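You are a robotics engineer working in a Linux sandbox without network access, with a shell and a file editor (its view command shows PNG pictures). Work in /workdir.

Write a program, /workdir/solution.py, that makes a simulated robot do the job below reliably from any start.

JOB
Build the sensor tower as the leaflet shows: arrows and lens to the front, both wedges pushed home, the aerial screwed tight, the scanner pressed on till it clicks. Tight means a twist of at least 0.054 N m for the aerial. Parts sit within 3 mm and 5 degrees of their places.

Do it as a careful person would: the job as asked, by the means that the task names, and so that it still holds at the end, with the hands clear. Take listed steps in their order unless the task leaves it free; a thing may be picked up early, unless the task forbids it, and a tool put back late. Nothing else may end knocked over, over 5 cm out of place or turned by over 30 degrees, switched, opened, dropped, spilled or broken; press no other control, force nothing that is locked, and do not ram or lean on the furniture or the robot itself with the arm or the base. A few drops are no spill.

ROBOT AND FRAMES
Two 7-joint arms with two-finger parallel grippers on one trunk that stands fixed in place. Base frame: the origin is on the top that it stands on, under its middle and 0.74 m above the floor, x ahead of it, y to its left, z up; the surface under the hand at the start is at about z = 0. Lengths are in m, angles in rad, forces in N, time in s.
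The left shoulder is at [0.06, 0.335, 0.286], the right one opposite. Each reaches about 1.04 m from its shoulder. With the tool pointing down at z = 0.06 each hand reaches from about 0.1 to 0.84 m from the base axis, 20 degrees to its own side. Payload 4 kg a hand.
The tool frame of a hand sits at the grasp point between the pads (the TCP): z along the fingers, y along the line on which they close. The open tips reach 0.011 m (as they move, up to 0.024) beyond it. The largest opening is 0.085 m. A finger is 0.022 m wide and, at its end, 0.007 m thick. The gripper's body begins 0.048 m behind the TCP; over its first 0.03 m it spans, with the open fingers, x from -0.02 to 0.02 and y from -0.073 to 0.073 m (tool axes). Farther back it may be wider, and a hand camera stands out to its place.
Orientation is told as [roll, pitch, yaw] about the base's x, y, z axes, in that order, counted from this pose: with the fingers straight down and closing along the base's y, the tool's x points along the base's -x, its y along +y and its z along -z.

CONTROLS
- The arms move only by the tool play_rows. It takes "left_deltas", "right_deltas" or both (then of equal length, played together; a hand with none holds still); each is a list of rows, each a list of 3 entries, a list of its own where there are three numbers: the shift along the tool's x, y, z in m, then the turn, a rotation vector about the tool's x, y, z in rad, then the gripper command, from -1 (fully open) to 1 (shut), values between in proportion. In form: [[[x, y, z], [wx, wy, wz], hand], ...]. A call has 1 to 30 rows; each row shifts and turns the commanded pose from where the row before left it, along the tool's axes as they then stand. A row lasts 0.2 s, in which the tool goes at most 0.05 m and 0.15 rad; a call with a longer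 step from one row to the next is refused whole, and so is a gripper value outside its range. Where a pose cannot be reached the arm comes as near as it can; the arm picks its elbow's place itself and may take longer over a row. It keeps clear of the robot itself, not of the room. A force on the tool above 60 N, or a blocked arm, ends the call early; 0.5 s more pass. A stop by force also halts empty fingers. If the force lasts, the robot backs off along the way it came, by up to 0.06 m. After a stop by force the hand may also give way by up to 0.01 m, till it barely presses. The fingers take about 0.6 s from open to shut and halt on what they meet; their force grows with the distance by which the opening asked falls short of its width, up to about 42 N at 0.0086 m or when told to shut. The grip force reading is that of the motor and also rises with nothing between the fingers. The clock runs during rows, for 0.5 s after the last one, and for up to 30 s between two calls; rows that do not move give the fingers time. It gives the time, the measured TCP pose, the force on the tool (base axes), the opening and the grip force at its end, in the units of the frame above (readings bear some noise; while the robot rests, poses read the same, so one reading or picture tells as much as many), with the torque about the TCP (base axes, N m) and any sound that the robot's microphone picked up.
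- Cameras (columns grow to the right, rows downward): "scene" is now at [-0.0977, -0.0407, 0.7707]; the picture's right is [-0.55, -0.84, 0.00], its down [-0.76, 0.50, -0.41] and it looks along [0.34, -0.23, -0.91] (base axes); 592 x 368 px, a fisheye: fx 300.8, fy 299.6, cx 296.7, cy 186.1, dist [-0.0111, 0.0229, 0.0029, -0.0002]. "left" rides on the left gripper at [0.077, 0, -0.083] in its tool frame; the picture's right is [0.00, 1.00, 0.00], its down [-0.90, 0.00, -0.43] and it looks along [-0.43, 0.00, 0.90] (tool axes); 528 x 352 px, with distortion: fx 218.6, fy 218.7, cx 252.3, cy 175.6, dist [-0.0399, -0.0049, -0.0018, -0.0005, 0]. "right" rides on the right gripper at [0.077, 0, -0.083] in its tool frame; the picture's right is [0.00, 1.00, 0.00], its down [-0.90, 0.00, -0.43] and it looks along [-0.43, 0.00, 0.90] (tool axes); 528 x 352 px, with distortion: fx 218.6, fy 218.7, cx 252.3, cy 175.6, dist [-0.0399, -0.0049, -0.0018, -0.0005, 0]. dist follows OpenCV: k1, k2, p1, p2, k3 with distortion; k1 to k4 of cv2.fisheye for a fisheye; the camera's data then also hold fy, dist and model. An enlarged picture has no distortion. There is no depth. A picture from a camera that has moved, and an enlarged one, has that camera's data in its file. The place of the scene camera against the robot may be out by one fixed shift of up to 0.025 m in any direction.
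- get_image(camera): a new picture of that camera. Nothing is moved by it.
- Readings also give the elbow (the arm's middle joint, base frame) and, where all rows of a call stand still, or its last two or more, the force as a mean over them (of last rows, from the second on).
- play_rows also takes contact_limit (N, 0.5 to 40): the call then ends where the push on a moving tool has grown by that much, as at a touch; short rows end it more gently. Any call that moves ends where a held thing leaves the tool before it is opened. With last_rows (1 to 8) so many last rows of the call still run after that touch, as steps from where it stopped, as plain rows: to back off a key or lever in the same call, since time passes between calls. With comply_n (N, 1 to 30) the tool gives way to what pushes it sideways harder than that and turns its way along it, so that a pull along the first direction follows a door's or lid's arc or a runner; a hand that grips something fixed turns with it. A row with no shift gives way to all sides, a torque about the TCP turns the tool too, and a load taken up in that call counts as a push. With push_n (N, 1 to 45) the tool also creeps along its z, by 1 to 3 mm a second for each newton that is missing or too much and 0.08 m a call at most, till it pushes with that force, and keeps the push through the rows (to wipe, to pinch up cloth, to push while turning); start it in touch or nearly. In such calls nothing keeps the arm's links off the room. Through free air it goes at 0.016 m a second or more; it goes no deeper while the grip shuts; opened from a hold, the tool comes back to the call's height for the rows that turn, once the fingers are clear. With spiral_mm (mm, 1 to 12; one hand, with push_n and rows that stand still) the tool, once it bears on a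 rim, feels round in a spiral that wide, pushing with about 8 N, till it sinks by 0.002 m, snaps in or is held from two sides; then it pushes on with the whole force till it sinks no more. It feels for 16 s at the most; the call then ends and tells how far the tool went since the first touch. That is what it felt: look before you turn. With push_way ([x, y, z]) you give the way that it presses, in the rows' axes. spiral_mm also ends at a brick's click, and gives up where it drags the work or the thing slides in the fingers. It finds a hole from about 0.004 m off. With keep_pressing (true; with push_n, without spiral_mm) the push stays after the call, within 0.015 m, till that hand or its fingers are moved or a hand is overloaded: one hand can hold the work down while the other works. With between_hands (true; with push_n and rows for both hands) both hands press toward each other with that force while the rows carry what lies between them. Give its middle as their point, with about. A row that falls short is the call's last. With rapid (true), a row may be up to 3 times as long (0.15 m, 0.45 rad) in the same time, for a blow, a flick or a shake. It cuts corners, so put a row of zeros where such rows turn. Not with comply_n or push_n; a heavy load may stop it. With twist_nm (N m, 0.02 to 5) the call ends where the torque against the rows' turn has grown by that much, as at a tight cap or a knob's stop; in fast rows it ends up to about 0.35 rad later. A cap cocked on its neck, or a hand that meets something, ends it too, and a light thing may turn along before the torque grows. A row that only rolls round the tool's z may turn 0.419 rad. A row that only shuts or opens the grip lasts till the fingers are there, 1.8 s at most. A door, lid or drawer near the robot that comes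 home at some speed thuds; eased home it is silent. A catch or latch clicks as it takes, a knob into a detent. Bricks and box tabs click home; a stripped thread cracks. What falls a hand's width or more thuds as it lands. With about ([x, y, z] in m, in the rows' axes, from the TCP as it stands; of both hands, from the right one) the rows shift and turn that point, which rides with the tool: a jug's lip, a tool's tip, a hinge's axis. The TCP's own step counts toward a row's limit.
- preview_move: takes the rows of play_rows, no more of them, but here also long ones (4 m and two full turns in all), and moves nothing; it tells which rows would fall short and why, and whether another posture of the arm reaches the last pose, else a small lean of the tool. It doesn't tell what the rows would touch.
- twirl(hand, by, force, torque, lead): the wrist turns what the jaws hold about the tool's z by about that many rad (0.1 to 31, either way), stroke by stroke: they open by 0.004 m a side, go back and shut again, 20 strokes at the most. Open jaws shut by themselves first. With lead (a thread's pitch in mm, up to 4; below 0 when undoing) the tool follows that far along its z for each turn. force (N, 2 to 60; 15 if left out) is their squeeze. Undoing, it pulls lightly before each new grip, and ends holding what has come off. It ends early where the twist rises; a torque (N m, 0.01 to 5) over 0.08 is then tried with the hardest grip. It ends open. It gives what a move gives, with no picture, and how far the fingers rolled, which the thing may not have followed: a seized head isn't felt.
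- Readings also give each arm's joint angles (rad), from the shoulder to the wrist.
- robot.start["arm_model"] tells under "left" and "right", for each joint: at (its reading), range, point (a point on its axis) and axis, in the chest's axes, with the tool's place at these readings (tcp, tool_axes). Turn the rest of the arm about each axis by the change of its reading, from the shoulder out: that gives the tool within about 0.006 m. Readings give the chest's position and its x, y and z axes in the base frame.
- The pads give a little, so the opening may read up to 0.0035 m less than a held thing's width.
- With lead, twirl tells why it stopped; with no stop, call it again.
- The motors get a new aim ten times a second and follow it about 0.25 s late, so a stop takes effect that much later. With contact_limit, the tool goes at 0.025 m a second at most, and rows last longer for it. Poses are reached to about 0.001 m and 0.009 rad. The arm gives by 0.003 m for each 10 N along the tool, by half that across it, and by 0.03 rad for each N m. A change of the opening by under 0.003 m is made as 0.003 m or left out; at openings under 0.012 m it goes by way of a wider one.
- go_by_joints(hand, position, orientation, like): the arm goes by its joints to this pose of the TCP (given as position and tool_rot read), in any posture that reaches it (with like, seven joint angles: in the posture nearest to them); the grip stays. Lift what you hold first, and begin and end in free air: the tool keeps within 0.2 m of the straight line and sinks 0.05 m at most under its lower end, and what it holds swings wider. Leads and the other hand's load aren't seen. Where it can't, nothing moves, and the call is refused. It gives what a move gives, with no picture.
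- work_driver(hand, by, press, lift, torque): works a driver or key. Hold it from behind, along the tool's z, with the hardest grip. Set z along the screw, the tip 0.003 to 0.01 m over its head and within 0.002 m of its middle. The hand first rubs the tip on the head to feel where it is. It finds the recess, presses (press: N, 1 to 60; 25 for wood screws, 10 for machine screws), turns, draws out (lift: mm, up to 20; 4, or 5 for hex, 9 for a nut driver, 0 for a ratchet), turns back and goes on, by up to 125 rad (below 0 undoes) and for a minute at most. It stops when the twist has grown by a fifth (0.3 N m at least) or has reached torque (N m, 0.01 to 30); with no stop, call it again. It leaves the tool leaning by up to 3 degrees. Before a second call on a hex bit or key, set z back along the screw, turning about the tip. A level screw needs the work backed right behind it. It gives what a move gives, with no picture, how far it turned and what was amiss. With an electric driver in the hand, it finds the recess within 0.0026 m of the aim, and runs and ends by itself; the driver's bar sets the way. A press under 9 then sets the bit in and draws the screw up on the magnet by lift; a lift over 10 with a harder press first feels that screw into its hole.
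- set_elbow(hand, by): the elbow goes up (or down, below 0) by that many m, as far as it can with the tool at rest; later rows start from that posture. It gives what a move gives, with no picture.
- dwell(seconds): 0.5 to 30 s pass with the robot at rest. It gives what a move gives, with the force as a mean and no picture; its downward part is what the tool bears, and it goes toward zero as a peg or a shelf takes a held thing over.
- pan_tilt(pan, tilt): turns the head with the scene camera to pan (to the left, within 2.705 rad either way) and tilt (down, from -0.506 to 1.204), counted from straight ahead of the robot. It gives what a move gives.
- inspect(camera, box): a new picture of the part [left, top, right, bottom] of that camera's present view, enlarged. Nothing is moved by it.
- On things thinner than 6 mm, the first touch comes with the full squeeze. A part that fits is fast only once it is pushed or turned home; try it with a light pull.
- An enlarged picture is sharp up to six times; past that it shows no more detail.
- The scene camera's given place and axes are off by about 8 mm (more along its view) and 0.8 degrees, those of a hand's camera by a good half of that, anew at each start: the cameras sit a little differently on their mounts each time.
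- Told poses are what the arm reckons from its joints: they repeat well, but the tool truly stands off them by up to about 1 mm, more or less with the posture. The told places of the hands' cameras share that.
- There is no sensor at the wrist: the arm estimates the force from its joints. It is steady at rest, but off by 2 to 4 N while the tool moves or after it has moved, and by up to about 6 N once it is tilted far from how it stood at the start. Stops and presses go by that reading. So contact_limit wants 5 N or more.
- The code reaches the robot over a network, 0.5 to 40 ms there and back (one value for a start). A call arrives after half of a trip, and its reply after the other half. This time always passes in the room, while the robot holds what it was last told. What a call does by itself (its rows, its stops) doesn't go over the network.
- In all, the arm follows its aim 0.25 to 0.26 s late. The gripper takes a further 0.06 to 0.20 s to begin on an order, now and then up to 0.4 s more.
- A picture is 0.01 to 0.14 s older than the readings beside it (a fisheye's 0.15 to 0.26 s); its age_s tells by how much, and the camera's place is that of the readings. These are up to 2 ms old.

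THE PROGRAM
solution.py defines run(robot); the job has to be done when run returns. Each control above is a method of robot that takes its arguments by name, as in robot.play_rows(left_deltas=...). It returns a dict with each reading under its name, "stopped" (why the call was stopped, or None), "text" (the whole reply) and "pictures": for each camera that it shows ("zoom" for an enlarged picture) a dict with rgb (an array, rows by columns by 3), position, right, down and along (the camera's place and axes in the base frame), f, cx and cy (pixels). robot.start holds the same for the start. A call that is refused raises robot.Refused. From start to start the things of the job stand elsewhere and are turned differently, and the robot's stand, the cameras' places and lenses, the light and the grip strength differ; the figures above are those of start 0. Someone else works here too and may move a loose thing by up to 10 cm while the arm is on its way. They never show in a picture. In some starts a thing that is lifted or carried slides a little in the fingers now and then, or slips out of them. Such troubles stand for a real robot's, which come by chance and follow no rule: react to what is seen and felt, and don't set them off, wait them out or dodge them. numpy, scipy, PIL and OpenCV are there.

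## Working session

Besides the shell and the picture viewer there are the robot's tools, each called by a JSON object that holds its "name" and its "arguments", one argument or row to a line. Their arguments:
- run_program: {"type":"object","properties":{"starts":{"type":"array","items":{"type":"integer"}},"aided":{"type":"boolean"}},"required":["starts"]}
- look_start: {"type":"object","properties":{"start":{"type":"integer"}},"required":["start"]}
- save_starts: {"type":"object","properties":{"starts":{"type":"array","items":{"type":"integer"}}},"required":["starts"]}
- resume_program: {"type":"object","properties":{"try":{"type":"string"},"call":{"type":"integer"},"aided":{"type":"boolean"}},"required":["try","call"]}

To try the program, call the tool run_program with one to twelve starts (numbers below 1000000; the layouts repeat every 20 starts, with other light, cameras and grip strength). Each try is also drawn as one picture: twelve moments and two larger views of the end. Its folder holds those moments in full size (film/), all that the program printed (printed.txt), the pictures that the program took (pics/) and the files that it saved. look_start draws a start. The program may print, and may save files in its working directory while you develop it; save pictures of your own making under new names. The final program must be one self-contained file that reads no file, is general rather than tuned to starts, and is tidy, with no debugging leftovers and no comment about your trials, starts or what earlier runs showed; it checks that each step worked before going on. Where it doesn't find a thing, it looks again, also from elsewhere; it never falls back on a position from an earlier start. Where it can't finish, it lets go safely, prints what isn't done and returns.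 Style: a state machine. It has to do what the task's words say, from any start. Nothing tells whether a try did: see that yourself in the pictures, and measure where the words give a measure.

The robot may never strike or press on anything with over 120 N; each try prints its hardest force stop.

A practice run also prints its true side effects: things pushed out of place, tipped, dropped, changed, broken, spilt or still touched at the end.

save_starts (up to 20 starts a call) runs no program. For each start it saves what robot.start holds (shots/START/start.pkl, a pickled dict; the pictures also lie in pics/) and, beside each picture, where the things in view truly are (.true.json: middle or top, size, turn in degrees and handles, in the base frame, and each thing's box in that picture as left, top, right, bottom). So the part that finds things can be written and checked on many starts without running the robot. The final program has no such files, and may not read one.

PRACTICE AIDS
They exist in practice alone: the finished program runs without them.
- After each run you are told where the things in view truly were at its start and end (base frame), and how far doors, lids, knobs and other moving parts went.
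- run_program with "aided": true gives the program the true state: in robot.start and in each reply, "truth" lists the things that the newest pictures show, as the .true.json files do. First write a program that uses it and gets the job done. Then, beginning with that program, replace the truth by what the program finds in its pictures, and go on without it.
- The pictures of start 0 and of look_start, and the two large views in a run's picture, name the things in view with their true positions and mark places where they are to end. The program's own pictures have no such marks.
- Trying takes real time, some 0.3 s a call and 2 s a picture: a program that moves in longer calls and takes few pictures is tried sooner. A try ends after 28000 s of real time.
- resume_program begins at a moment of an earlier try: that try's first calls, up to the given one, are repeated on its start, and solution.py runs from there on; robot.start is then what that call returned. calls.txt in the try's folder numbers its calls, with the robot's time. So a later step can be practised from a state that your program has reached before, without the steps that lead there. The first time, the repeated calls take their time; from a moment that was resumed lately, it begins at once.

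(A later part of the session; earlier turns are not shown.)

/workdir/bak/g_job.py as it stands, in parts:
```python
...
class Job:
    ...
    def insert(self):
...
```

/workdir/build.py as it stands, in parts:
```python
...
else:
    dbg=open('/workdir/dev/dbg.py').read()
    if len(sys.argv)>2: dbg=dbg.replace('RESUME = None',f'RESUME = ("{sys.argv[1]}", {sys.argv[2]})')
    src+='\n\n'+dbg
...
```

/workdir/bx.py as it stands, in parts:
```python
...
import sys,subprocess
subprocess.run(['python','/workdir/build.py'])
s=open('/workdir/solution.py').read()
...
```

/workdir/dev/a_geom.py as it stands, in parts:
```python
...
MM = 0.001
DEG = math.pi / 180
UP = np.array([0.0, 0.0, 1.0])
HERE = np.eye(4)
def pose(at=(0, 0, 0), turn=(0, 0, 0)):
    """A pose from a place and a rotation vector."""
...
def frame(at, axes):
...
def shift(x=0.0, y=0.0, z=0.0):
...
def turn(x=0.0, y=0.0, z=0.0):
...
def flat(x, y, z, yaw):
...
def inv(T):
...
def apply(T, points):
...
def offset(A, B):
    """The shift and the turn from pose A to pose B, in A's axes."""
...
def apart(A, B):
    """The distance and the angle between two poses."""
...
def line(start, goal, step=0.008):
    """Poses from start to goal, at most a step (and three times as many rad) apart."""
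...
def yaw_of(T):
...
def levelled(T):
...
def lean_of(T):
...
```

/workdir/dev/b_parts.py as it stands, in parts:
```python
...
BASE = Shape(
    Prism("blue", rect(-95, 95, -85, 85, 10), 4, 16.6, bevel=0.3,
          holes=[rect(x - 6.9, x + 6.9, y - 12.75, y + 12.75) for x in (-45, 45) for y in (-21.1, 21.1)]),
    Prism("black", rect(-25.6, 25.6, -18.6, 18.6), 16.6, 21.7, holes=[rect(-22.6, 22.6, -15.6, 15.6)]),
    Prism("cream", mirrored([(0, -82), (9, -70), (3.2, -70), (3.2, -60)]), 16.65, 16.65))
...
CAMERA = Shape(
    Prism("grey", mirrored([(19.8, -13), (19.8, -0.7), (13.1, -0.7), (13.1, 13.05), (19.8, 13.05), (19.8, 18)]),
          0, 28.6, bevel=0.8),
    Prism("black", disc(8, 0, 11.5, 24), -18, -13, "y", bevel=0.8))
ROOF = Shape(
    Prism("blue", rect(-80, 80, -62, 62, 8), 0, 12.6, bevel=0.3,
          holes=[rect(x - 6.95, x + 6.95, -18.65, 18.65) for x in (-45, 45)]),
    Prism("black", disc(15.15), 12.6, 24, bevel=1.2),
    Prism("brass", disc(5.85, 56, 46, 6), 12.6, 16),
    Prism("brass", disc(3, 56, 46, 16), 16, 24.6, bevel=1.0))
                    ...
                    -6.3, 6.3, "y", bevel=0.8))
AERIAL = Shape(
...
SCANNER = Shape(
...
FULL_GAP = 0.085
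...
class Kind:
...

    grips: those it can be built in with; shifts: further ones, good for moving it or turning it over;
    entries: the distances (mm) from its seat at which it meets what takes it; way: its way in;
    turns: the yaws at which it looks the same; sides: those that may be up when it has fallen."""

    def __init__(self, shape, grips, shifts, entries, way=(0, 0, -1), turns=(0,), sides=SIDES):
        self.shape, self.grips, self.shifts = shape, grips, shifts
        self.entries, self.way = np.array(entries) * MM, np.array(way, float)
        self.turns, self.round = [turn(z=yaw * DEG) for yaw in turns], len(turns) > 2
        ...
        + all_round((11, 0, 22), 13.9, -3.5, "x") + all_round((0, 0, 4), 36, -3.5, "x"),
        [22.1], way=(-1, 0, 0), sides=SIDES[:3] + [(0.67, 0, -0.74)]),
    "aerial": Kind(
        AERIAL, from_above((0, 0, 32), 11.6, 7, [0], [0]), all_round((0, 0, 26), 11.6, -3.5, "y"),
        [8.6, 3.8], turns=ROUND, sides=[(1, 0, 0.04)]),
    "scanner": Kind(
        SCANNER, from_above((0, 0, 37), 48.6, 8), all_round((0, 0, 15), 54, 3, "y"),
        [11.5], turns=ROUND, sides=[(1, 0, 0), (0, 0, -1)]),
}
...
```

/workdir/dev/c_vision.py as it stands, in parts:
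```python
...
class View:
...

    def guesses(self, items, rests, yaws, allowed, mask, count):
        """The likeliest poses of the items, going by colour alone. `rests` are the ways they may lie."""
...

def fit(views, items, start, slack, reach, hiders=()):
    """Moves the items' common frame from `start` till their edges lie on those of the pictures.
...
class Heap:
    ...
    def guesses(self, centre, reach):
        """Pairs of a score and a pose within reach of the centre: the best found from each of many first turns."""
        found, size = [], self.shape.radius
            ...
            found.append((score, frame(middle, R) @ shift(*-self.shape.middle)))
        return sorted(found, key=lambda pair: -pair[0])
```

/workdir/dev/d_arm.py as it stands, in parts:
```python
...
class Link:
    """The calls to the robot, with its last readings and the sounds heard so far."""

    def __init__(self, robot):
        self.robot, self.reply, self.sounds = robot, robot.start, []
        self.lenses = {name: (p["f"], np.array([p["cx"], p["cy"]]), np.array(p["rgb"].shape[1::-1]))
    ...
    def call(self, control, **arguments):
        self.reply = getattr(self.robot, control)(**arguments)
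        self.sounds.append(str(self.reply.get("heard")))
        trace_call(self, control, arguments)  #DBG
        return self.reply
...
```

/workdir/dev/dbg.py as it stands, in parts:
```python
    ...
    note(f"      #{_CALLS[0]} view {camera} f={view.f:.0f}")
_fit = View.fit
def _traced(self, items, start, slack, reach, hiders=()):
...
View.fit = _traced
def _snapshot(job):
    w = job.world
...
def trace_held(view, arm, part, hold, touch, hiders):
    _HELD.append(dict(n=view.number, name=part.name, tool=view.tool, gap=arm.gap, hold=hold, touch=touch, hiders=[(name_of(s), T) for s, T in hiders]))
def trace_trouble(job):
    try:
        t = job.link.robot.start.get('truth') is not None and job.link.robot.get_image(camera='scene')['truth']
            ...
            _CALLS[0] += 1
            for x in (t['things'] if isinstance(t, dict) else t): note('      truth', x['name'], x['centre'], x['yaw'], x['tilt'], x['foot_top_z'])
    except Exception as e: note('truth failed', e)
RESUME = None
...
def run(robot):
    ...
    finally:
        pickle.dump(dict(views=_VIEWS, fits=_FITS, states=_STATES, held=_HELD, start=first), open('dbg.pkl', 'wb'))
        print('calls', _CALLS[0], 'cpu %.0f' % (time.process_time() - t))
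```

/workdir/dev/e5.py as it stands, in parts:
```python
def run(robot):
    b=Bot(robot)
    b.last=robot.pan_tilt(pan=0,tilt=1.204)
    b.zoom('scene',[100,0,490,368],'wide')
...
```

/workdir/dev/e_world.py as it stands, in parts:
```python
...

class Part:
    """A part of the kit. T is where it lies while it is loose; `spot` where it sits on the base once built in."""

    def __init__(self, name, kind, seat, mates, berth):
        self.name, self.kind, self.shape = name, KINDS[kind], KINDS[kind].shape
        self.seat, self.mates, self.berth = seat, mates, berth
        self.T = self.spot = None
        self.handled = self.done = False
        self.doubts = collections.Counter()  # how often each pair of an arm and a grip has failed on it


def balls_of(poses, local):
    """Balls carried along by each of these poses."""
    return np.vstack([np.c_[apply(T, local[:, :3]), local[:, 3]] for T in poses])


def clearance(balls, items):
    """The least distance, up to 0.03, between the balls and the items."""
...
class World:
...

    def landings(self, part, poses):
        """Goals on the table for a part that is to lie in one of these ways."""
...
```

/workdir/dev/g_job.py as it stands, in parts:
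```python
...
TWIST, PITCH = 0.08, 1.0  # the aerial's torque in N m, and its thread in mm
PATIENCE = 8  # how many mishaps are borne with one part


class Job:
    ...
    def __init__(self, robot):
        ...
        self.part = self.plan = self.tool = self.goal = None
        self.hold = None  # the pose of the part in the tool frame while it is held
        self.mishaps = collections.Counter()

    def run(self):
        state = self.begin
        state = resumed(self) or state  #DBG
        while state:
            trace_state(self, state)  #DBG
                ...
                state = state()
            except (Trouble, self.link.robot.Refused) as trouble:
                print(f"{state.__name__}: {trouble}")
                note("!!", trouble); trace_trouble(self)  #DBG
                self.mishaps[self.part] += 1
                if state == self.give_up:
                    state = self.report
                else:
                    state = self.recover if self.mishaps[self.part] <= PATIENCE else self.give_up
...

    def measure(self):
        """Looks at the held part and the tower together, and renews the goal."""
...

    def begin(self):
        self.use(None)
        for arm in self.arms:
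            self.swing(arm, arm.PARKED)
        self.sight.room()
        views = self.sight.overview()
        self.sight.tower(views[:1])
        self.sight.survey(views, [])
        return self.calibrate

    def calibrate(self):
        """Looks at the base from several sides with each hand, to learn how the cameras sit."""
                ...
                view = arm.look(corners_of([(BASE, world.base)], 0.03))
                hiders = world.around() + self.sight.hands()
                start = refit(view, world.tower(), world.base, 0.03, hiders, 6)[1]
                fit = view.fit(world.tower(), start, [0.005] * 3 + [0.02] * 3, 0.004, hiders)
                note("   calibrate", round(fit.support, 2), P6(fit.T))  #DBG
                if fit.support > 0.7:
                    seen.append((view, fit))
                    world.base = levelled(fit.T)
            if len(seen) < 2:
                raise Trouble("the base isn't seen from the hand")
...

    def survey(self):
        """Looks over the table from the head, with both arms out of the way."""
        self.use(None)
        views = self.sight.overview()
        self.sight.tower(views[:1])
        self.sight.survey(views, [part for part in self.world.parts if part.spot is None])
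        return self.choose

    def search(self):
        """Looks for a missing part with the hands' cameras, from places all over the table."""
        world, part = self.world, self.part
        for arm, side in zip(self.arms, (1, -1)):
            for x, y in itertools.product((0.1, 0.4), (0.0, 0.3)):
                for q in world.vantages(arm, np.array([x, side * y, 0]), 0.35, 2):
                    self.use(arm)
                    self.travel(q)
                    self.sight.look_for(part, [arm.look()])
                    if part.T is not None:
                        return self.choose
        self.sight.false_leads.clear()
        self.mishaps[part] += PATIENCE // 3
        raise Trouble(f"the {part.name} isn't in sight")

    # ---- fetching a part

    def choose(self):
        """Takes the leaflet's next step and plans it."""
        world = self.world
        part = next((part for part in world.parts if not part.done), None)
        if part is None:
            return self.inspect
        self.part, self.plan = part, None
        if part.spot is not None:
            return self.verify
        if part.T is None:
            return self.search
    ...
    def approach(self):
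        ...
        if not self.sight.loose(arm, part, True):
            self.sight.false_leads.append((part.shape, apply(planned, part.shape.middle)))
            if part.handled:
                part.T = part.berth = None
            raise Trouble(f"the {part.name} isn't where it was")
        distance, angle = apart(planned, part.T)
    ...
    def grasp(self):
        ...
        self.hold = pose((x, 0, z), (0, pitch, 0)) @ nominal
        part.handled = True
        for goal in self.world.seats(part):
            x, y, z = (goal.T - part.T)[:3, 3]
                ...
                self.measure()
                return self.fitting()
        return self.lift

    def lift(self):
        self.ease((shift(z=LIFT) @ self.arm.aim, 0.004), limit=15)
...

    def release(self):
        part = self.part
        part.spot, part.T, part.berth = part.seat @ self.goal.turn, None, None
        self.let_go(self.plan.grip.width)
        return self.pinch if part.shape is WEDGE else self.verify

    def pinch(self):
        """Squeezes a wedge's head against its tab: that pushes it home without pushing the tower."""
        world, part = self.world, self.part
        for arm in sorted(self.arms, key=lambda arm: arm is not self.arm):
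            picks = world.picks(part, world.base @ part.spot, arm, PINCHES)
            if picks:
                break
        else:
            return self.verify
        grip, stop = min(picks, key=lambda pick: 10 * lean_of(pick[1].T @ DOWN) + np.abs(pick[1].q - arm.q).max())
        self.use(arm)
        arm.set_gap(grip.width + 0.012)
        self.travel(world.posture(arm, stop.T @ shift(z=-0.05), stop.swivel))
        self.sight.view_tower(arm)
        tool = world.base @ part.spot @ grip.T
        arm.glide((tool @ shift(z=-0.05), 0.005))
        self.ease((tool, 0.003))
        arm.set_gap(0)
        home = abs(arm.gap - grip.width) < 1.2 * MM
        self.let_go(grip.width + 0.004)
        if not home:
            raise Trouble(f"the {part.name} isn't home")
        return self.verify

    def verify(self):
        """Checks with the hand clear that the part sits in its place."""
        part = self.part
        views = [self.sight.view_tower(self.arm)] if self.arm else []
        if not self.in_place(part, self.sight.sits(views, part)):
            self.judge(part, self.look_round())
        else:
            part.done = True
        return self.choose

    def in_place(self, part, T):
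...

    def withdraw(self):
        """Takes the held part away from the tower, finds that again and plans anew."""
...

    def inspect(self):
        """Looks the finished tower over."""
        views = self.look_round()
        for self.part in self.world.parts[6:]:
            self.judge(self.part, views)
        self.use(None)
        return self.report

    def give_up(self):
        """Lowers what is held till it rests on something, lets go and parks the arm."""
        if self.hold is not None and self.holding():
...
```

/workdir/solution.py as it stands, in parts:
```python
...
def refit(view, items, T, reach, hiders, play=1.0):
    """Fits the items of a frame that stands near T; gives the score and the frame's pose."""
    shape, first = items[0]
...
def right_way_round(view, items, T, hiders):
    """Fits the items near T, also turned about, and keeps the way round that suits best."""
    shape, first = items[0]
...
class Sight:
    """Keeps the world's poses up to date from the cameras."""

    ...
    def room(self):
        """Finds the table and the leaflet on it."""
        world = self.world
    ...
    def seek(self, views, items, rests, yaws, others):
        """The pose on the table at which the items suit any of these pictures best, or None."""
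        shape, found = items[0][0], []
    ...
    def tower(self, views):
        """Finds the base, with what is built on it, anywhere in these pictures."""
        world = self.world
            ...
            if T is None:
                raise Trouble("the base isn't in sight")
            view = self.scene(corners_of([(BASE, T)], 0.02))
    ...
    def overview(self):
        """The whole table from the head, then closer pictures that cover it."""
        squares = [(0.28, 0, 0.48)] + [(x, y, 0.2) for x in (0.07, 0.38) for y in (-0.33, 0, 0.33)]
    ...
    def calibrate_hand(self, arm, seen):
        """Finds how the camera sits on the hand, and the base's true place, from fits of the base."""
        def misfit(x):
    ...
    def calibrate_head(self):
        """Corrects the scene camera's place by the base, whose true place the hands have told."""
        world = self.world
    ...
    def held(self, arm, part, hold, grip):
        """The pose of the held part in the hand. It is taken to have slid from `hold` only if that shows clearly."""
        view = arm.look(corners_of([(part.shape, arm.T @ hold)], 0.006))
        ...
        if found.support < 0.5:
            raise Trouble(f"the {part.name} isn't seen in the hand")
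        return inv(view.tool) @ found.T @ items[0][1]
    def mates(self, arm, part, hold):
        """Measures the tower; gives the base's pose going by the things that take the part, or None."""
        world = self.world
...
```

```bash
cd /workdir; python - <<'EOF'
s=open('dev/d_arm.py').read()
s=s.replace('''with its last readings and the sounds heard so far."""''','''with its last readings, and whether a click has been heard."""''')
s=s.replace("self.robot, self.reply, self.sounds = robot, robot.start, []","self.robot, self.reply, self.clicked = robot, robot.start, False")
s=s.replace('''        self.sounds.append(str(self.reply.get("heard")))
''','''        self.clicked |= any(word in str(self.reply.get("heard")) for word in ("snap", "click"))
''')
open('dev/d_arm.py','w').write(s)

s=open('dev/c_vision.py').read()
old=s[s.index("    def guesses(self, items, rests"):s.index("def fit(views")]
new='''    def guesses(self, items, yaws, allowed, mask):
        """The likeliest poses of the items, standing on the table where that is allowed, by colour alone."""
        shape = items[0][0]
        marked = np.uint8((self.colour(shape.colour) > 0) & ~mask)
        marked = cv2.morphologyEx(marked, cv2.MORPH_OPEN, np.ones((3, 3), np.uint8))
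        pitch = min(max(2.5 * MM, shape.radius / 12), 8 * MM)
        spots = self.cast(np.argwhere(marked)[:, ::-1], shape.middle[2])[:, :2]
        spots = np.unique(np.round(spots[allowed(spots)] / pitch), axis=0)
        rated = []
        for group in patches(spots, int(shape.radius / 2 / pitch), (0.25 * shape.radius / pitch) ** 2):
            shifts = np.c_[(group - group.mean(0)) * pitch, np.zeros(len(group))]
            for yaw in yaws:
                T = flat(*group.mean(0) * pitch, 0, yaw * DEG) @ shift(*-shape.middle[:2])
                score = self.rate(self.probes(placed(items, T)), shifts, mask)
                rated.append((score.max(), shift(*shifts[score.argmax()]) @ T))
        return distinct(rated, 4, 0.1, shape.radius / 2, 25 * DEG)


def distinct(rated, count, least, distance, angle):
    """The best poses of these pairs of a score and a pose, each this far from the others."""
    chosen = []
    for score, T in sorted(rated, key=lambda pair: -pair[0]):
        if len(chosen) < count and score > least and all(np.any(np.array(apart(T, B)) > (distance, angle)) for B in chosen):
            chosen.append(T)
    return chosen


'''
s=s.replace(old,new)
s=s.replace('''        """Pairs of a score and a pose within reach of the centre: the best found from each of many first turns."""''','''        """The likeliest poses about this far from the centre, refined by trial from many first turns."""''')
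s=s.replace("        return sorted(found, key=lambda pair: -pair[0])\n","        trace_heap(found)  #DBG\n        return distinct(found, 20, 0.03, size / 8, 10 * DEG)\n")
open('dev/c_vision.py','w').write(s)

s=open('dev/b_parts.py').read()
s=s.replace('''    entries: the distances (mm) from its seat at which it meets what takes it; way: its way in;
    turns: the yaws at which it looks the same; sides: those that may be up when it has fallen."""

    def __init__(self, shape, grips, shifts, entries, way=(0, 0, -1), turns=(0,), sides=SIDES):
        self.shape, self.grips, self.shifts = shape, grips, shifts''','''    entries: the distances (mm) from its seat at which it meets what takes it; way: its way in;
    stop: the distance (mm) from its seat at which it is still to be made fast;
    turns: the yaws at which it looks the same; sides: those that may be up when it has fallen."""

    def __init__(self, shape, grips, shifts, entries, way=(0, 0, -1), stop=0, turns=(0,), sides=SIDES):
        self.shape, self.grips, self.shifts, self.stop = shape, grips, shifts, stop * MM''')
s=s.replace("[22.1], way=(-1, 0, 0), sides","[22.1], way=(-1, 0, 0), stop=15, sides")
s=s.replace("[8.6, 3.8], turns=ROUND","[8.6, 4], stop=4, turns=ROUND")
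s=s.replace("[11.5], turns=ROUND","[11.5], stop=2, turns=ROUND")
open('dev/b_parts.py','w').write(s)

s=open('dev/e_world.py').read()
old=s[s.index("class Part:"):s.index("def balls_of")]
new='''class Part:
    """A part of the kit. T is where it lies while it is loose; `spot` where it sits on the base once built in."""

    def __init__(self, name, kind, seat, mates, berth):
        self.name, self.kind, self.shape = name, KINDS[kind], KINDS[kind].shape
        self.seat, self.mates, self.berth = seat, mates, berth
        self.T, self.spot, self.done = None, None, False
        self.leads = []  # where it is to be looked for: pairs of a place and a reach
        self.doubts = collections.Counter()  # how often each pair of an arm and a grip has failed on it

    def lose(self, T):
        """Forgets where the part is; it was last at T."""
        self.T, self.spot, self.berth, self.done = None, None, None, False
        self.leads = [(apply(T, self.shape.middle) * (1, 1, 0.5), 0.1)]


'''
s=s.replace(old,new)
s=s.replace('''    def landings(self''','''    def entry(self, part, T):
        """The goal that a part at T is lined up with and how far it is from that; else None and infinity."""
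        goal = min(self.seats(part), key=lambda goal: apart(goal.T, T)[1])
        by = offset(goal.T, T)
        short = -by[:3] @ part.kind.way
        if np.linalg.norm(by[:3] + short * part.kind.way) > 0.004 or np.linalg.norm(by[3:]) > 10 * DEG:
            return None, math.inf
        return goal, abs(short)

    def in_place(self, part, T):
        """Whether a part at T sits in its place."""
        goal = self.entry(part, T)[0]
        if goal is None:
            return False
        distance, angle = apart(goal.T, T)
        return distance < 0.0025 and (lean_of(T) if part.kind.round else angle) < 4 * DEG

    def landings(self''')
open('dev/e_world.py','w').write(s)
EOF
cat > dev/f_sight.py <<'EOF'


# ---------------------------------------------------------------- finding things
# A score is the likeness of the colours plus the support of the edges, 2 at best.

LIKELY, SURE = 0.9, 1.25


def corners_of(items, margin=0.0):
    return np.vstack([apply(T, shape.corners + margin * np.sign(shape.corners - shape.middle)) for shape, T in items])


def square(x, y, half, low=0.0, high=0.03):
    return np.array([(x + a, y + b, z) for a in (-half, half) for b in (-half, half) for z in (low, high)])


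def refit(view, items, T, reach, hiders, play=1.0):
    """Fits the items of a frame that stands near T; gives the score and the frame's pose."""
    shape, first = items[0]
    centre = shift(*apply(T @ first, shape.middle)[:2])
    slack = [reach, reach, play * 0.5 * MM, play * 0.003, play * 0.003, min(0.3, 2 * reach / shape.radius)]
    found = fit([view], placed(items, inv(centre) @ T), centre, slack, reach, hiders)
    T = found.T @ inv(centre) @ T
    return found.support + view.likeness(placed(items, T), hiders), T


def best(scored):
    return max(scored, key=lambda pair: pair[0], default=(0.0, None))


def marked(view, shape, T, hiders):
    """How well the mark that tells a shape's way round shows at T, from -0.5 to 0.5; 0 if it can't be seen."""
    if shape not in MARKS or len(view.edges([(MARKS[shape], T)], [*hiders, (shape, T)])[0]) < 8:
        return 0.0
    return fit([view], [(MARKS[shape], HERE)], T, [0.3 * MM] * 3 + [1e-5] * 3, MM, hiders).support - 0.5


def right_way_round(view, items, T, hiders):
    """Fits the items near T, also turned about, and keeps the way round that suits best."""
    shape, first = items[0]
    centre = shift(*apply(T @ first, shape.middle))
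    yaws = (0, 90, 180, 270) if shape in (CAMERA, BASE) else (0, 180)
    found = [refit(view, items, centre @ turn(z=yaw * DEG) @ inv(centre) @ T, 0.007, hiders) for yaw in yaws]
    marks = [marked(view, shape, P @ first, hiders) for _, P in found]
    note("   round", [round(s, 2) for s, _ in found], np.round(marks, 2))  #DBG
    marks[0] += 0.15
    return best((score + mark, (score, P)) for (score, P), mark in zip(found, marks))[1]


class Sight:
    """Keeps the world's poses up to date from the cameras."""

    def __init__(self, link, world):
        self.link, self.world = link, world
        self.head, self.mount = None, HERE

    def scene(self, points):
        view = self.link.enlarge("scene", self.head @ self.mount, self.mount, points)
        view.robot = [item for arm in self.world.arms for item in hand_at(arm.T, arm.gap)] + [(STANDS, HERE)]
        return view

    def overview(self):
        """The whole table from the head, then closer pictures that cover it."""
        squares = [(0.28, 0, 0.48)] + [(x, y, 0.2) for x in (0.07, 0.38) for y in (-0.33, 0, 0.33)]
        return [self.scene(square(*each)) for each in squares]

    # ---- from the head

    def room(self):
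        """Finds the table and the leaflet on it."""
        self.link.call("pan_tilt", pan=0.0, tilt=1.204)
        self.head = self.link.enlarge("scene", HERE, HERE, None).told
        views, hiders = [self.scene(square(0.3, 0, 0.5))], [(COLUMN, HERE)]
        table = strongest(fit(views, [(TABLE, HERE)], shift(x, y), [0.05] * 2 + [0.01] * 4, 0.05, hiders)
                          for x in (0.15, 0.21, 0.27, 0.33) for y in (-0.12, -0.04, 0.04, 0.12))
        leaflet = strongest(fit(views, [(LEAFLET, HERE)], flat(table.T[0, 3] + x, y, 0, -90 * DEG),
                                [0.03, 0.03, 0.005, 0.005, 0.005, 0.04], 0.04, hiders)
                            for x in (0.24, 0.28) for y in np.arange(-0.24, 0.25, 0.04))
        note("room", P6(table.T), round(table.support, 2), P6(leaflet.T), round(leaflet.support, 2))  #DBG
        self.world.table, self.world.leaflet = shift(*table.T[:2, 3]), levelled(leaflet.T)

    def seek(self, views, items, others, yaws=range(0, 360, 10)):
        """The pose on the table at which the items suit any of these pictures best, or None."""
        shape, found = items[0][0], []
        for view in views:
            for guess in view.guesses(items, yaws, self.world.on_table, view.covered(others)):
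                score, T = refit(view, items, guess, max(0.005, shape.radius / 8), others)
                if view.shows(corners_of(placed(items[:1], T))).mean() > 0.7:
                    found.append((score, T))
        score, T = best(found)
        note("   seek", name_of(shape), sorted([round(s, 2) for s, _ in found])[::-1][:5], T is not None and P6(T))  #DBG
        return T if score > LIKELY else None

    def still_there(self, views, items, T, others):
        if T is None:
            return False
        views = [view for view in views if view.shows(corners_of(placed(items, T))).all()]
        score, seen = best(refit(view, items, T, 0.005, others) for view in views[:2])
        note("   still", name_of(items[0][0]), round(score, 2), seen is not None and O6(T, seen))  #DBG
        return score > SURE and apart(T, seen)[0] < 0.005

    def tower(self, views):
        """Finds the base, with what is built on it, anywhere in these pictures."""
        world = self.world
        if not self.still_there(views, world.tower(), world.base, world.around()):
            others = [(COLUMN, HERE), (LEAFLET, world.leaflet)]
            T = self.seek(views, world.tower(), others)
            if T is None:
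                raise Trouble("the base isn't in sight")
            view = self.scene(corners_of([(BASE, T)], 0.02))
            world.base = levelled(right_way_round(view, world.tower(), T, others)[1])

    def survey(self):
        """Checks that the base, the holder and the loose parts are where they were, and looks for them if not."""
        world, views = self.world, self.overview()
        self.tower(views[:1])
        others = [(COLUMN, HERE), (LEAFLET, world.leaflet), *placed(world.tower(), world.base)]
        if not self.still_there(views, world.stock(), world.holder, others):
            T = self.seek(views[:1], world.stock(), others)
            if T is not None:
                view = self.scene(corners_of(placed(world.stock(), T), 0.02))
                world.set_holder(right_way_round(view, world.stock(), T, others)[1])
        return views

    def loose_parts(self, views):
        world = self.world
        parts = [part for part in world.parts if part.berth is None and part.spot is None and not part.leads]
        for part in parts:
            if not self.still_there(views[::-1], [(part.shape, HERE)], part.T, world.things(part)):
                part.T = None
        for part in sorted(parts, key=lambda part: -part.shape.radius):
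            if part.T is None:
                part.T = self.seek(views[part.shape.radius < 0.05:], [(part.shape, HERE)], world.things(part),
                                   [0] if part.kind.round else range(0, 360, 12))

    # ---- how the cameras sit

    def calibrate_hand(self, arm, seen):
        """Finds how the camera sits on the hand, and the base's true place, from fits of the base."""
        def misfit(x):
            mount, base = pose(x[:3], x[3:6]), flat(x[6], x[7], 0, x[8])
            rows = [x[:6] / np.repeat([0.003, 0.006], 3)]
            for view, found in seen:
                spread = np.linalg.inv(found.weight + np.eye(6)) + np.diag(np.repeat([0.5 * MM, 0.002], 3) ** 2)
                error = offset(base, view.told @ mount @ inv(view.T) @ found.T)
                rows.append(np.linalg.solve(np.linalg.cholesky(spread), error))
            return np.concatenate(rows)

        base = self.world.base
        x = least_squares(misfit, np.r_[np.zeros(6), base[:2, 3], yaw_of(base)], x_scale=0.001).x
        arm.mount, self.world.base = pose(x[:3], x[3:6]), flat(x[6], x[7], 0, x[8])
        note("mount", arm.name, P6(arm.mount), P6(self.world.base), np.round(misfit(x), 1))  #DBG

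    def calibrate_head(self):
        """Corrects the scene camera's place by the base, whose true place the hands have told."""
        world = self.world
        view = self.scene(corners_of([(BASE, world.base)], 0.04))
        found = strongest(fit([view], world.tower(), shift(x, y) @ world.base, [0.03, 0.03, 0.03, 0.01, 0.01, 0.03],
                              0.015, [(COLUMN, HERE)]) for x in (-0.02, 0, 0.02) for y in (-0.02, 0, 0.02))
        self.mount = inv(self.head) @ world.base @ inv(found.T) @ view.T
        note("head", P6(self.mount), round(found.support, 2))  #DBG

    # ---- from a hand

    def loose(self, arm, part, first):
        """Measures a loose part; true if it is about where it was thought to be."""
        world, items, upright = self.world, [(part.shape, HERE)], lean_of(part.T) < 0.1
        view = arm.look(corners_of([(part.shape, part.T)], 0.02))
        if part.berth is not None and first:
            score, T = refit(view, world.stock(), world.holder, 0.008, [])
            note("   holder", round(score, 2), O6(world.holder, T))  #DBG
            if score < LIKELY:
                return False
            world.set_holder(T)
        hiders = world.things(part)
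        if first and upright and len(part.kind.turns) == 1:
            score, T = right_way_round(view, items, part.T, hiders)
            score *= marked(view, part.shape, T, hiders) > -0.2
        else:
            score, T = refit(view, items, part.T, 0.007 if first and part.berth is None else 0.003, hiders)
        if part.kind.round and upright:
            T = frame(T[:3, 3], part.T[:3, :3])
        note("   loose", round(score, 2), O6(part.T, T), P6(T))  #DBG
        if score > LIKELY:
            part.T = T
        return score > LIKELY

    def held(self, arm, part, hold, grip):
        """The pose of the held part in the hand. It is taken to have slid from `hold` only if that shows clearly."""
        view = arm.look(corners_of([(part.shape, arm.T @ hold)], 0.006))
        hiders, down = self.world.things(part), -view.tool[2, :3]
        pivot = view.tool @ pose(apply(inv(grip.T), grip.touch), (0, math.atan2(down[0], down[2]), 0))
        items = [(part.shape, inv(pivot) @ view.tool @ hold)]
        trace_held(view, arm, part, hold, apply(inv(grip.T), grip.touch), hiders)  #DBG

        def attempt(fall, pitch, play):
            slack = np.array([play[0], 1.5, play[1], 0.7, play[2], 3 if part.shape is ROOF else 0.4])
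            start = pivot @ pose((0, 0, fall * MM), (0, pitch * DEG, 0))
            near = fit([view], items, start, slack * np.repeat([MM, DEG], 3), 0.003, hiders)
            return fit([view], items, near.T, np.array([30, 10, 30, 0.1, 30, 1]) * 1e-7, MM, hiders)

        kept = attempt(0, 0, (0.15, 0.15, 0.15))
        slid = strongest(attempt(fall, 0, (0.3, 2, 0.15)) for fall in range(-3, 19, 3))
        found = slid if abs(offset(pivot, slid.T)[2]) > 1.5 * MM and slid.support > kept.support + 0.04 else kept
        enough = max(kept.support, slid.support) + (0.25 if part.shape is WEDGE else 0.13)
        note("      guess", round(kept.support, 2), round(slid.support, 2), O6(pivot, slid.T))  #DBG
        if enough < 0.97:
            turned = strongest(attempt(fall, pitch, (2, 3, 5)) for fall in (0, 5, 10) for pitch in range(-28, 29, 7))
            note("      turned", round(turned.support, 2), O6(pivot, turned.T))  #DBG
            found = turned if turned.support > enough else found
        note("   held", round(found.support, 2), O6(pivot, found.T))  #DBG
        if found.support < 0.45:
            raise Trouble(f"the {part.name} isn't seen in the hand")
        return inv(view.tool) @ found.T @ items[0][1]

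    def view_tower(self, arm):
        """A picture of the tower; the base's pose is renewed by it."""
        world = self.world
        view = arm.look(corners_of(placed(world.tower(), world.base), 0.005))
        score, base = refit(view, world.tower(), levelled(world.base), 0.005, world.around())
        note("   tower", round(score, 2), O6(world.base, base))  #DBG
        if score > LIKELY:
            world.base = base
        return view

    def mates(self, arm, part, hold):
        """Measures the tower; gives the base's pose going by the things that take the part, or None."""
        world = self.world
        view = arm.look(corners_of(placed(world.tower(part.mates), world.base), 0.008))
        hiders = [(part.shape, view.tool @ hold), *world.around(part)]
        score, T = refit(view, world.tower(skip=part), levelled(world.base), 0.005, hiders)
        note("   tower", round(score, 2), O6(world.base, T))  #DBG
        if score < LIKELY:
            return None
        world.base = T
        if part.mates == ["base"]:
            return T
        mates, centre = world.tower(part.mates), shift(*part.seat[:3, 3])
        hiders += placed([item for item in world.tower(skip=part) if not any(item[1] is P for _, P in mates)], T)
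        slack = [MM, MM, 0.3 * MM, 0.2 * DEG, 0.2 * DEG, DEG]
        found = fit([view], placed(mates, inv(centre)), T @ centre, slack, 0.002, hiders)
        note("   mates", round(found.support, 2), O6(T @ centre, found.T))  #DBG
        return found.T @ inv(centre)

    def weigh(self, views, part, T, play, tilt=1.0):
        """Fits the part, within `play` of T, to all these pictures at once; gives the score and the pose."""
        shape, hiders = part.shape, self.world.things(part)
        centre, swing = shift(*apply(T, shape.middle)), play / shape.radius
        items = [(shape, inv(centre) @ T)]
        centre = fit(views, items, centre, [play] * 3 + [tilt * swing] * 2 + [swing], 1.5 * play, hiders).T
        scores = []
        for view in views:
            own = fit([view], items, centre, [0.4 * MM] * 3 + [0.4 * MM / shape.radius] * 3, MM, hiders)
            likeness = view.likeness(placed(items, own.T), hiders, band=False)
            mark = marked(view, shape, own.T @ items[0][1], hiders)
            scores.append(1.5 * own.support + 0.5 * likeness + 0.5 * mark)
        return np.mean(sorted(scores)[-2:]), centre @ items[0][1]

    def sits(self, views, part):
        """Whether these pictures show a built-in part in its place."""
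        score, T = self.weigh(views, part, self.world.base @ part.spot, 0.002)
        note("   sits", part.name, round(score, 2), O6(self.world.base @ part.spot, T))  #DBG
        return score > LIKELY and self.world.in_place(part, T)

    def hunt(self, views, part, centre, reach):
        """The pose of a part that lies anyhow near the centre, or on its way into the tower; None if it isn't seen."""
        world, shape = self.world, part.shape
        guesses = [(T, shape.radius / 8) for T in Heap(views, shape, world.things(part)).guesses(centre, reach)]
        seat = world.base @ part.seat
        if np.linalg.norm((apply(seat, shape.middle) - centre)[:2]) < reach + 0.02:
            guesses += [(seat @ shift(*-back * part.kind.way), 0.002)
                        for back in np.arange(0, part.kind.entries[0] + 0.005, 0.004)]
        found = [self.weigh(views, part, T, play) for T, play in guesses]
        note("   hunt", np.round(sorted([s for s, _ in found])[::-1][:8], 2), len(found))  #DBG
        score, T = best(found)
        if T is not None:
            axes = np.vstack([T[:3, :3].T, -T[:3, :3].T])
            middle = shift(*apply(T, shape.middle))
            level = middle @ pose(turn=np.cross(axes[axes[:, 2].argmax()], UP)) @ inv(middle) @ T
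            finer = [self.weigh(views, part, T, 0.002), self.weigh(views, part, level, 0.002, 0.01)]
            note("   finer", [(round(s, 2), P6(P)) for s, P in finer])  #DBG
            score, T = finer[int(finer[1][0] > finer[0][0] - 0.05)]
        return T if score > SURE else None
EOF
python - <<'EOF'
s=open('/workdir/dev/g_job.py').read()
def swap(a,b,new):
    global s
    i,j=s.index(a),s.index(b); s=s[:i]+new+s[j:]

s=s.replace("PATIENCE = 8  # how many mishaps are borne with one part\n","PATIENCE = 8  # how many mishaps are borne with one part\nCLOSE = 0.02  # the reach of a close look at a part that has been found\n")
s=s.replace("        self.mishaps = collections.Counter()\n","        self.mishaps, self.inspected = collections.Counter(), False\n")
s=s.replace("except (Trouble, self.link.robot.Refused) as trouble:","except Exception as trouble:")
s=s.replace('''note("!!", trouble); trace_trouble(self)  #DBG''','''note("!!", trouble); trace_trouble(self, trouble)  #DBG''')

s=s.replace('''    def measure(self):''','''    def look_round(self, centre, half):
        """Pictures of the space round this place from three sides, by the hand that gets round it best."""
        world, views = self.world, []
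        rounds = [(arm, world.vantages(arm, centre, min(0.35, 0.2 + half), 3)) for arm in self.arms]
        arm, postures = max(rounds, key=lambda pair: np.ptp([q[6] for q in pair[1]] or [0]) + (pair[0] is self.arm))
        for q in postures:
            self.use(arm)
            self.travel(q)
            if not views:
                self.sight.view_tower(arm)
            views.append(arm.look(square(*centre[:2], half, centre[2], centre[2])))
        return views

    def measure(self):''')

swap("    def begin(self):","    def calibrate(self):",'''    def begin(self):
        self.use(None)
        for arm in self.arms:
            self.swing(arm, arm.PARKED)
        self.sight.room()
        self.sight.survey()
        return self.calibrate

''')
s=s.replace('''                hiders = world.around() + self.sight.hands()
                start = refit(view, world.tower(), world.base, 0.03, hiders, 6)[1]
                fit = view.fit(world.tower(), start, [0.005] * 3 + [0.02] * 3, 0.004, hiders)
                note("   calibrate", round(fit.support, 2), P6(fit.T))  #DBG
                if fit.support > 0.7:
                    seen.append((view, fit))
                    world.base = levelled(fit.T)
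''','''                start = refit(view, world.tower(), world.base, 0.03, world.around(), 6)[1]
                found = fit([view], world.tower(), start, [0.005] * 3 + [0.02] * 3, 0.004, world.around())
                note("   calibrate", round(found.support, 2), P6(found.T))  #DBG
                if found.support > 0.7:
                    seen.append((view, found))
                    world.base = levelled(found.T)
''')
swap("    def survey(self):","    # ---- fetching a part",'''    def survey(self):
        """Looks over the table from the head, with both arms out of the way."""
        self.use(None)
        self.sight.loose_parts(self.sight.survey())
        return self.choose

    def search(self):
        """Follows the next lead to a missing part with a hand's camera. The last leads are all over the table."""
        world, part = self.world, self.part
        if len(part.leads) < 1:
            part.leads = [(np.array([x, y, 0.02]), 0.15) for y in (-0.14, 0.14, -0.42, 0.42) for x in (0.25, 0.05, 0.48)]
            self.mishaps[part] += PATIENCE // 3
            if self.mishaps[part] > PATIENCE:
                raise Trouble(f"the {part.name} isn't in sight")
        centre, reach = part.leads.pop(0)
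        views = self.look_round(centre, max(0.06, reach + part.shape.radius))
        T = self.sight.hunt(views, part, centre, reach) if len(views) > 1 else None
        if T is None:
            return self.search
        if reach > CLOSE:
            part.leads.insert(0, (apply(T, part.shape.middle), CLOSE))
            return self.search
        if world.in_place(part, T) and not part.kind.stop:
            part.spot, part.done = part.seat @ world.entry(part, T)[0].turn, True
        else:
            part.T = T
        part.leads, part.berth = [], None
        return self.choose

''')
s=s.replace('''        if part is None:
            return self.inspect
        self.part, self.plan = part, None
        if part.spot is not None:
            return self.verify
''','''        if part is None:
            return self.park if self.inspected else self.inspect
        self.part, self.plan = part, None
''')
s=s.replace('''            self.sight.false_leads.append((part.shape, apply(planned, part.shape.middle)))
            if part.handled:
                part.T = part.berth = None
''','')
swap("        part.handled = True\n","    def lift(self):",'''        goal, short = self.world.entry(part, part.T)
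        if short > part.kind.entries[0] + 0.003:
            return self.lift
        self.goal = goal
        self.measure()
        return self.slide_in if part.shape is WEDGE else self.sink

''')
swap("        return self.fitting()\n\n    def fitting","    def release(self):",'''        return self.slide_in if self.part.shape is WEDGE else self.sink

    def arrived(self):
        """Whether the held part has gone in as far as it goes by just sinking."""
        if self.short() > self.part.kind.stop + SEATED:
            self.measure()
        return self.short() < self.part.kind.stop + SEATED

    def sink(self):
        """Lowers the part onto its seat. Where it catches, it is pushed, felt into place, and tried a little aside."""
        steps = (lambda: self.advance(8), lambda: self.press(3, 10), lambda: self.press(5, 10, spiral_mm=3))
        for x, y in ((0, 0), (1, 0), (-1, 0), (0, 1), (0, -1), (0, 0)):
            for step in steps if x == y else steps[:2]:
                step()
                if self.arrived():
                    return {AERIAL: self.screw_on, SCANNER: self.press_on}.get(self.part.shape, self.release)
            self.arm.glide((shift(x * MM, y * MM) @ self.lined_up(self.short() + 0.003), 0.002))
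        raise Trouble(f"the {self.part.name} doesn't go in")

    def slide_in(self):
        """Starts a wedge through its tab. The light tower would slide along unfelt, so this goes by sight."""
        stop = self.part.kind.stop
        if self.short() > stop:
            self.arm.glide((shift(z=0.8 * MM) @ self.lined_up(stop), 0.002), contact_limit=10)
            self.measure()
        note("   slid", round(self.short() / MM, 1), O6(self.goal.T, self.arm.T @ self.hold))  #DBG
        if self.short() > stop + 0.003:
            raise Trouble(f"the {self.part.name} doesn't go in")
        return self.release

    def screw_on(self):
        """Twirls the aerial till it is tight at a fresh grip, too."""
        arm, part = self.arm, self.part
        self.hold, part.T = None, self.goal.T
        for _ in range(5):
            reply = self.link.call("twirl", hand=arm.name, by=28.0, force=20, torque=TWIST, lead=PITCH)
            arm.aim, arm.grip = arm.T, 1 - 2 * arm.gap / FULL_GAP
            if arm.gap < self.plan.grip.width / 2:
                break
            if "twist" in str(reply["stopped"]) and reply["fingers rolled"] < 1.5:
                return self.release
        raise Trouble(f"the {part.name} doesn't get tight")

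    def press_on(self):
        """Presses the scanner on its boss, harder and harder, till it clicks."""
        for force in (15, 20, 24, 28, 33, 38):
            if not self.link.clicked:
                self.press(6, force)
        if not self.link.clicked:
            raise Trouble(f"the {self.part.name} doesn't click")
        return self.release

''')
swap("    def release(self):","    def withdraw(self):",'''    def release(self):
        part = self.part
        part.spot, part.T, part.berth = part.seat @ self.goal.turn, None, None
        if part.shape is WEDGE:
            part.spot = part.seat @ shift(x=max(0.0, self.short()))
        self.let_go(self.plan.grip.width)
        return self.pinch if part.shape is WEDGE else self.verify

    def pinch(self):
        """Squeezes a wedge's head against its tab: that pushes it home without pushing the tower."""
        world, part = self.world, self.part
        gap = PINCHES[0].width + 2 * apart(part.seat, part.spot)[0] + 0.012
        picks = [(arm, grip, stop) for arm in self.arms
                 for grip, stop in world.picks(part, world.base @ part.seat, arm, PINCHES)
                 if world.hand_room(line(stop.T, stop.T @ shift(z=-HOVER)), [gap], part) > 0]
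        if not picks:
            raise Trouble(f"there is no way to push the {part.name} home")
        arm, grip, stop = min(picks, key=lambda pick: 10 * lean_of(pick[2].T @ DOWN) + 3 * (pick[0] is not self.arm)
                              + np.abs(pick[2].q - pick[0].q).max())
        self.use(arm)
        arm.set_gap(gap)
        self.travel(world.posture(arm, stop.T @ shift(z=-0.05), stop.swivel))
        self.sight.view_tower(arm)
        tool = world.base @ part.seat @ grip.T
        arm.glide((tool @ shift(z=-0.05), 0.005))
        self.ease((tool, 0.003))
        arm.set_gap(0)
        if abs(arm.gap - grip.width) > 1.2 * MM:
            raise Trouble(f"the {part.name} isn't home")
        part.spot = part.seat
        self.let_go(grip.width + 0.004)
        return self.verify

    def verify(self):
        """Checks with the hand clear that the part sits in its place; in doubt, from several sides."""
        part, sight = self.part, self.sight
        if not (sight.sits([sight.view_tower(self.arm)], part) or sight.sits(self.round_tower(), part)):
            raise Trouble(f"the {part.name} isn't in its place")
        part.done = True
        return self.choose

    def round_tower(self):
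        return self.look_round(apply(self.world.base, (0, 0, 0.1)), 0.1)

    # ---- mishaps and the end

    def recover(self):
        """Gets the hand clear after a mishap. A part that doesn't stay in the hand has to be found anew."""
        arm, part, world = self.arm, self.part, self.world
        if part is None:
            return self.begin
        if self.plan:
            part.doubts[self.plan.arm, self.plan.grip] += 1
        last = part.T if part.spot is None else world.base @ part.spot
        if self.hold is not None:
            last = arm.T @ self.hold
            if self.holding() and world.entry(part, last)[1] > part.kind.entries[0] - 0.003:
                return self.withdraw
        near = arm and (self.hold is not None or world.hand_room([arm.T], [arm.gap]) < 0.02)
        if last is not None:
            part.lose(last)
        if near:
            self.let_go(arm.gap if arm.grip == 1 else arm.gap - DROP_SPARE)
        return self.survey

''')
swap("    def inspect(self):","    def give_up(self):",'''    def inspect(self):
        """Looks the top of the finished tower over."""
        self.inspected, self.plan = True, None
        views = self.round_tower()
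        for self.part in self.world.parts[7:]:
            if not self.sight.sits(views, self.part):
                raise Trouble(f"the {self.part.name} isn't in its place")
        return self.park

''')
s=s.replace('''        self.hold = None
        self.use(None)
        return self.report
''','''        self.hold = None
        return self.park

    def park(self):
        self.use(None)
        return self.report
''')
s=s.replace('''                if state == self.give_up:
                    state = self.report
                else:''','''                if state in (self.give_up, self.park):
                    state = self.report
                else:''')
s=s.replace("if len(part.leads) < 1:","if not part.leads:")
open('/workdir/dev/g_job.py','w').write(s)

s=open('/workdir/dev/dbg.py').read()
old=s[s.index("_fit = View.fit"):s.index("def _snapshot")]
new='''_fit = fit
def fit(views, items, start, slack, reach, hiders=()):
    found = _fit(views, items, start, slack, reach, hiders)
    nm = lambda its: [(name_of(s), T) for s, T in its]
    if len(views) == 1 and len(_FITS) < 6000: _FITS.append(dict(n=getattr(views[0], 'number', 0), items=nm(items), start=start, slack=slack, reach=reach, hiders=nm([*hiders, *views[0].robot]), T=found.T, support=found.support))
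    return found
_HUNTS = []
def trace_heap(found): note('   heap', np.round(sorted([s for s, _ in found])[::-1][:40:4], 2))
_hunt = Sight.hunt
def _traced_hunt(self, views, part, centre, reach):
    global _FITS
    nm = lambda its: [(name_of(s), T) for s, T in its]
    keep, _FITS = _FITS, []
    T = _hunt(self, views, part, centre, reach); _FITS = keep
    _HUNTS.append(dict(views=[v.number for v in views], robot=[nm(v.robot) for v in views], name=part.name, centre=centre, reach=reach, things=nm(self.world.things(part)), base=self.world.base, T=T))
    truth = [v for v in _VIEWS if v['n'] == views[0].number and v['truth']]
    if truth: note('   found', T is not None and np.round(apply(T, part.shape.middle) * 1e3), T is not None and round(lean_of(T) / DEG), 'truth', [(t['centre'], t['tilt']) for t in truth[0]['truth'] if part.name.split()[-1] in t['name'] and 'holder' not in t['name']])
    return T
Sight.hunt = _traced_hunt
DROPS = {}
def _induce(job, where):
    """test aid: lets the part fall at a chance moment"""
    plan = getattr(job, '_drops', None)
    if plan is None:
        rng = job._rng = np.random.default_rng(int(abs(job.world.base[0, 3]) * 1e4) + DROPS.get('seed', 0))
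        plan = job._drops = {p.name: rng.choice(DROPS.get('where', ['lift', 'carry', 'carry', 'lower', 'lower'])) for p in job.world.parts if rng.random() < DROPS.get(p.name.split()[-1], DROPS.get('p', 0))}
        note('drop plan', plan)
    if plan.get(job.part.name) != where: return
    del plan[job.part.name]; rng, arm = job._rng, job.arm
    if where == 'lift': job.ease((shift(z=rng.uniform(0.015, 0.05)) @ arm.aim, 0.004), limit=15)
    if where == 'carry':
        load = [(job.part.shape, job.hold)]
        path = [arm.q] + job.world.route(arm, job.world.posture(arm, job.goal.over @ inv(job.hold), job.plan.place.swivel), arm.gap, job.part, load)
        L = np.array([np.abs(b - a)[:4].max() for a, b in zip(path, path[1:])]); k = rng.choice(len(L), p=L / L.sum())
        for q in path[1:k + 1] + [path[k] + (path[k + 1] - path[k]) * rng.uniform(0.1, 1)]: job.swing(arm, q)
    if where == 'lower':
        job.measure(); P = line(job.goal.over, job.goal.near, 0.001); job.ease((P[rng.integers(len(P))] @ inv(job.hold), 0.005))
    arm.set_gap(job.plan.grip.width + 0.012); arm.stand(3); arm.set_gap(0)
    raise Trouble(f'INDUCED drop of the {job.part.name} in {where}')
def _wrap(name):
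    plain = getattr(Job, name)
    def state(self):
        if DROPS: _induce(self, name)
        return plain(self)
    state.__name__ = name; setattr(Job, name, state)
for _n in ('lift', 'carry', 'lower'): _wrap(_n)
'''
s=s.replace(old,new)
s=s.replace("def trace_trouble(job):\n    try:","def trace_trouble(job, trouble):\n    if not isinstance(trouble, Trouble):\n        import traceback; note(traceback.format_exc())\n    try:")
s=s.replace("""            for x in (t['things'] if isinstance(t, dict) else t): note('      truth', x['name'], x['centre'], x['yaw'], x['tilt'], x['foot_top_z'])""","""            for x in (t['things'] if isinstance(t, dict) else t):
                if job.part is None or job.part.name.split()[-1] in x['name'] or 'base' in x['name']: note('      truth', x['name'], x['centre'], x['yaw'], x['tilt'], x['foot_top_z'])""")
s=s.replace("held=_HELD, start=first","held=_HELD, hunts=_HUNTS, start=first")
s=s.replace("hiders=[(name_of(s), T) for s, T in hiders]))","hiders=[(name_of(s), T) for s, T in hiders + view.robot]))")
open('/workdir/dev/dbg.py','w').write(s)

s=open('/workdir/build.py').read()
s=s.replace("    if len(sys.argv)>2:","    opts=[a for a in sys.argv[1:] if a.startswith('{')]; sys.argv=[a for a in sys.argv if not a.startswith('{')]\n    if opts: dbg=dbg.replace('DROPS = {}','DROPS = '+opts[0])\n    if len(sys.argv)>2:")
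open('/workdir/build.py','w').write(s)
EOF
python build.py; grep -n "handled\|false_leads\|hands()\|\.fit(\|rests" dev/[a-g]_*.py | cut -c1-140; grep -n "== choose" runs/022_start6/notes.txt | tail -3; grep -n "== choose" runs/022_start10/notes.txt | tail -3
```

```text
2153 lines
dev/b_parts.py:121:        self.rests = [resting(shape, up) for up in [UP, *sides]]
dev/b_parts.py:141:                            for grip in self.all_grips] for rest in self.rests])
dev/e_world.py:253:            poses = [kind.rests[rest] @ S for S in (kind.turns if kind.round and rest else [HERE])]
dev/g_job.py:408:        for goals in choices + [world.landings(part, [rest]) for rest in part.kind.rests]:
dev/g_job.py:425:        """Lowers what is held till it rests on something, lets go and parks the arm."""
421:== choose camera call 170 t=295.3
476:== choose roof call 193 t=332.9
566:== choose left wedge call 228 t=389.5
539:== choose roof call 215 t=378.6
626:== choose left wedge call 250 t=436.0
718:== choose right wedge call 284 t=494.5
```

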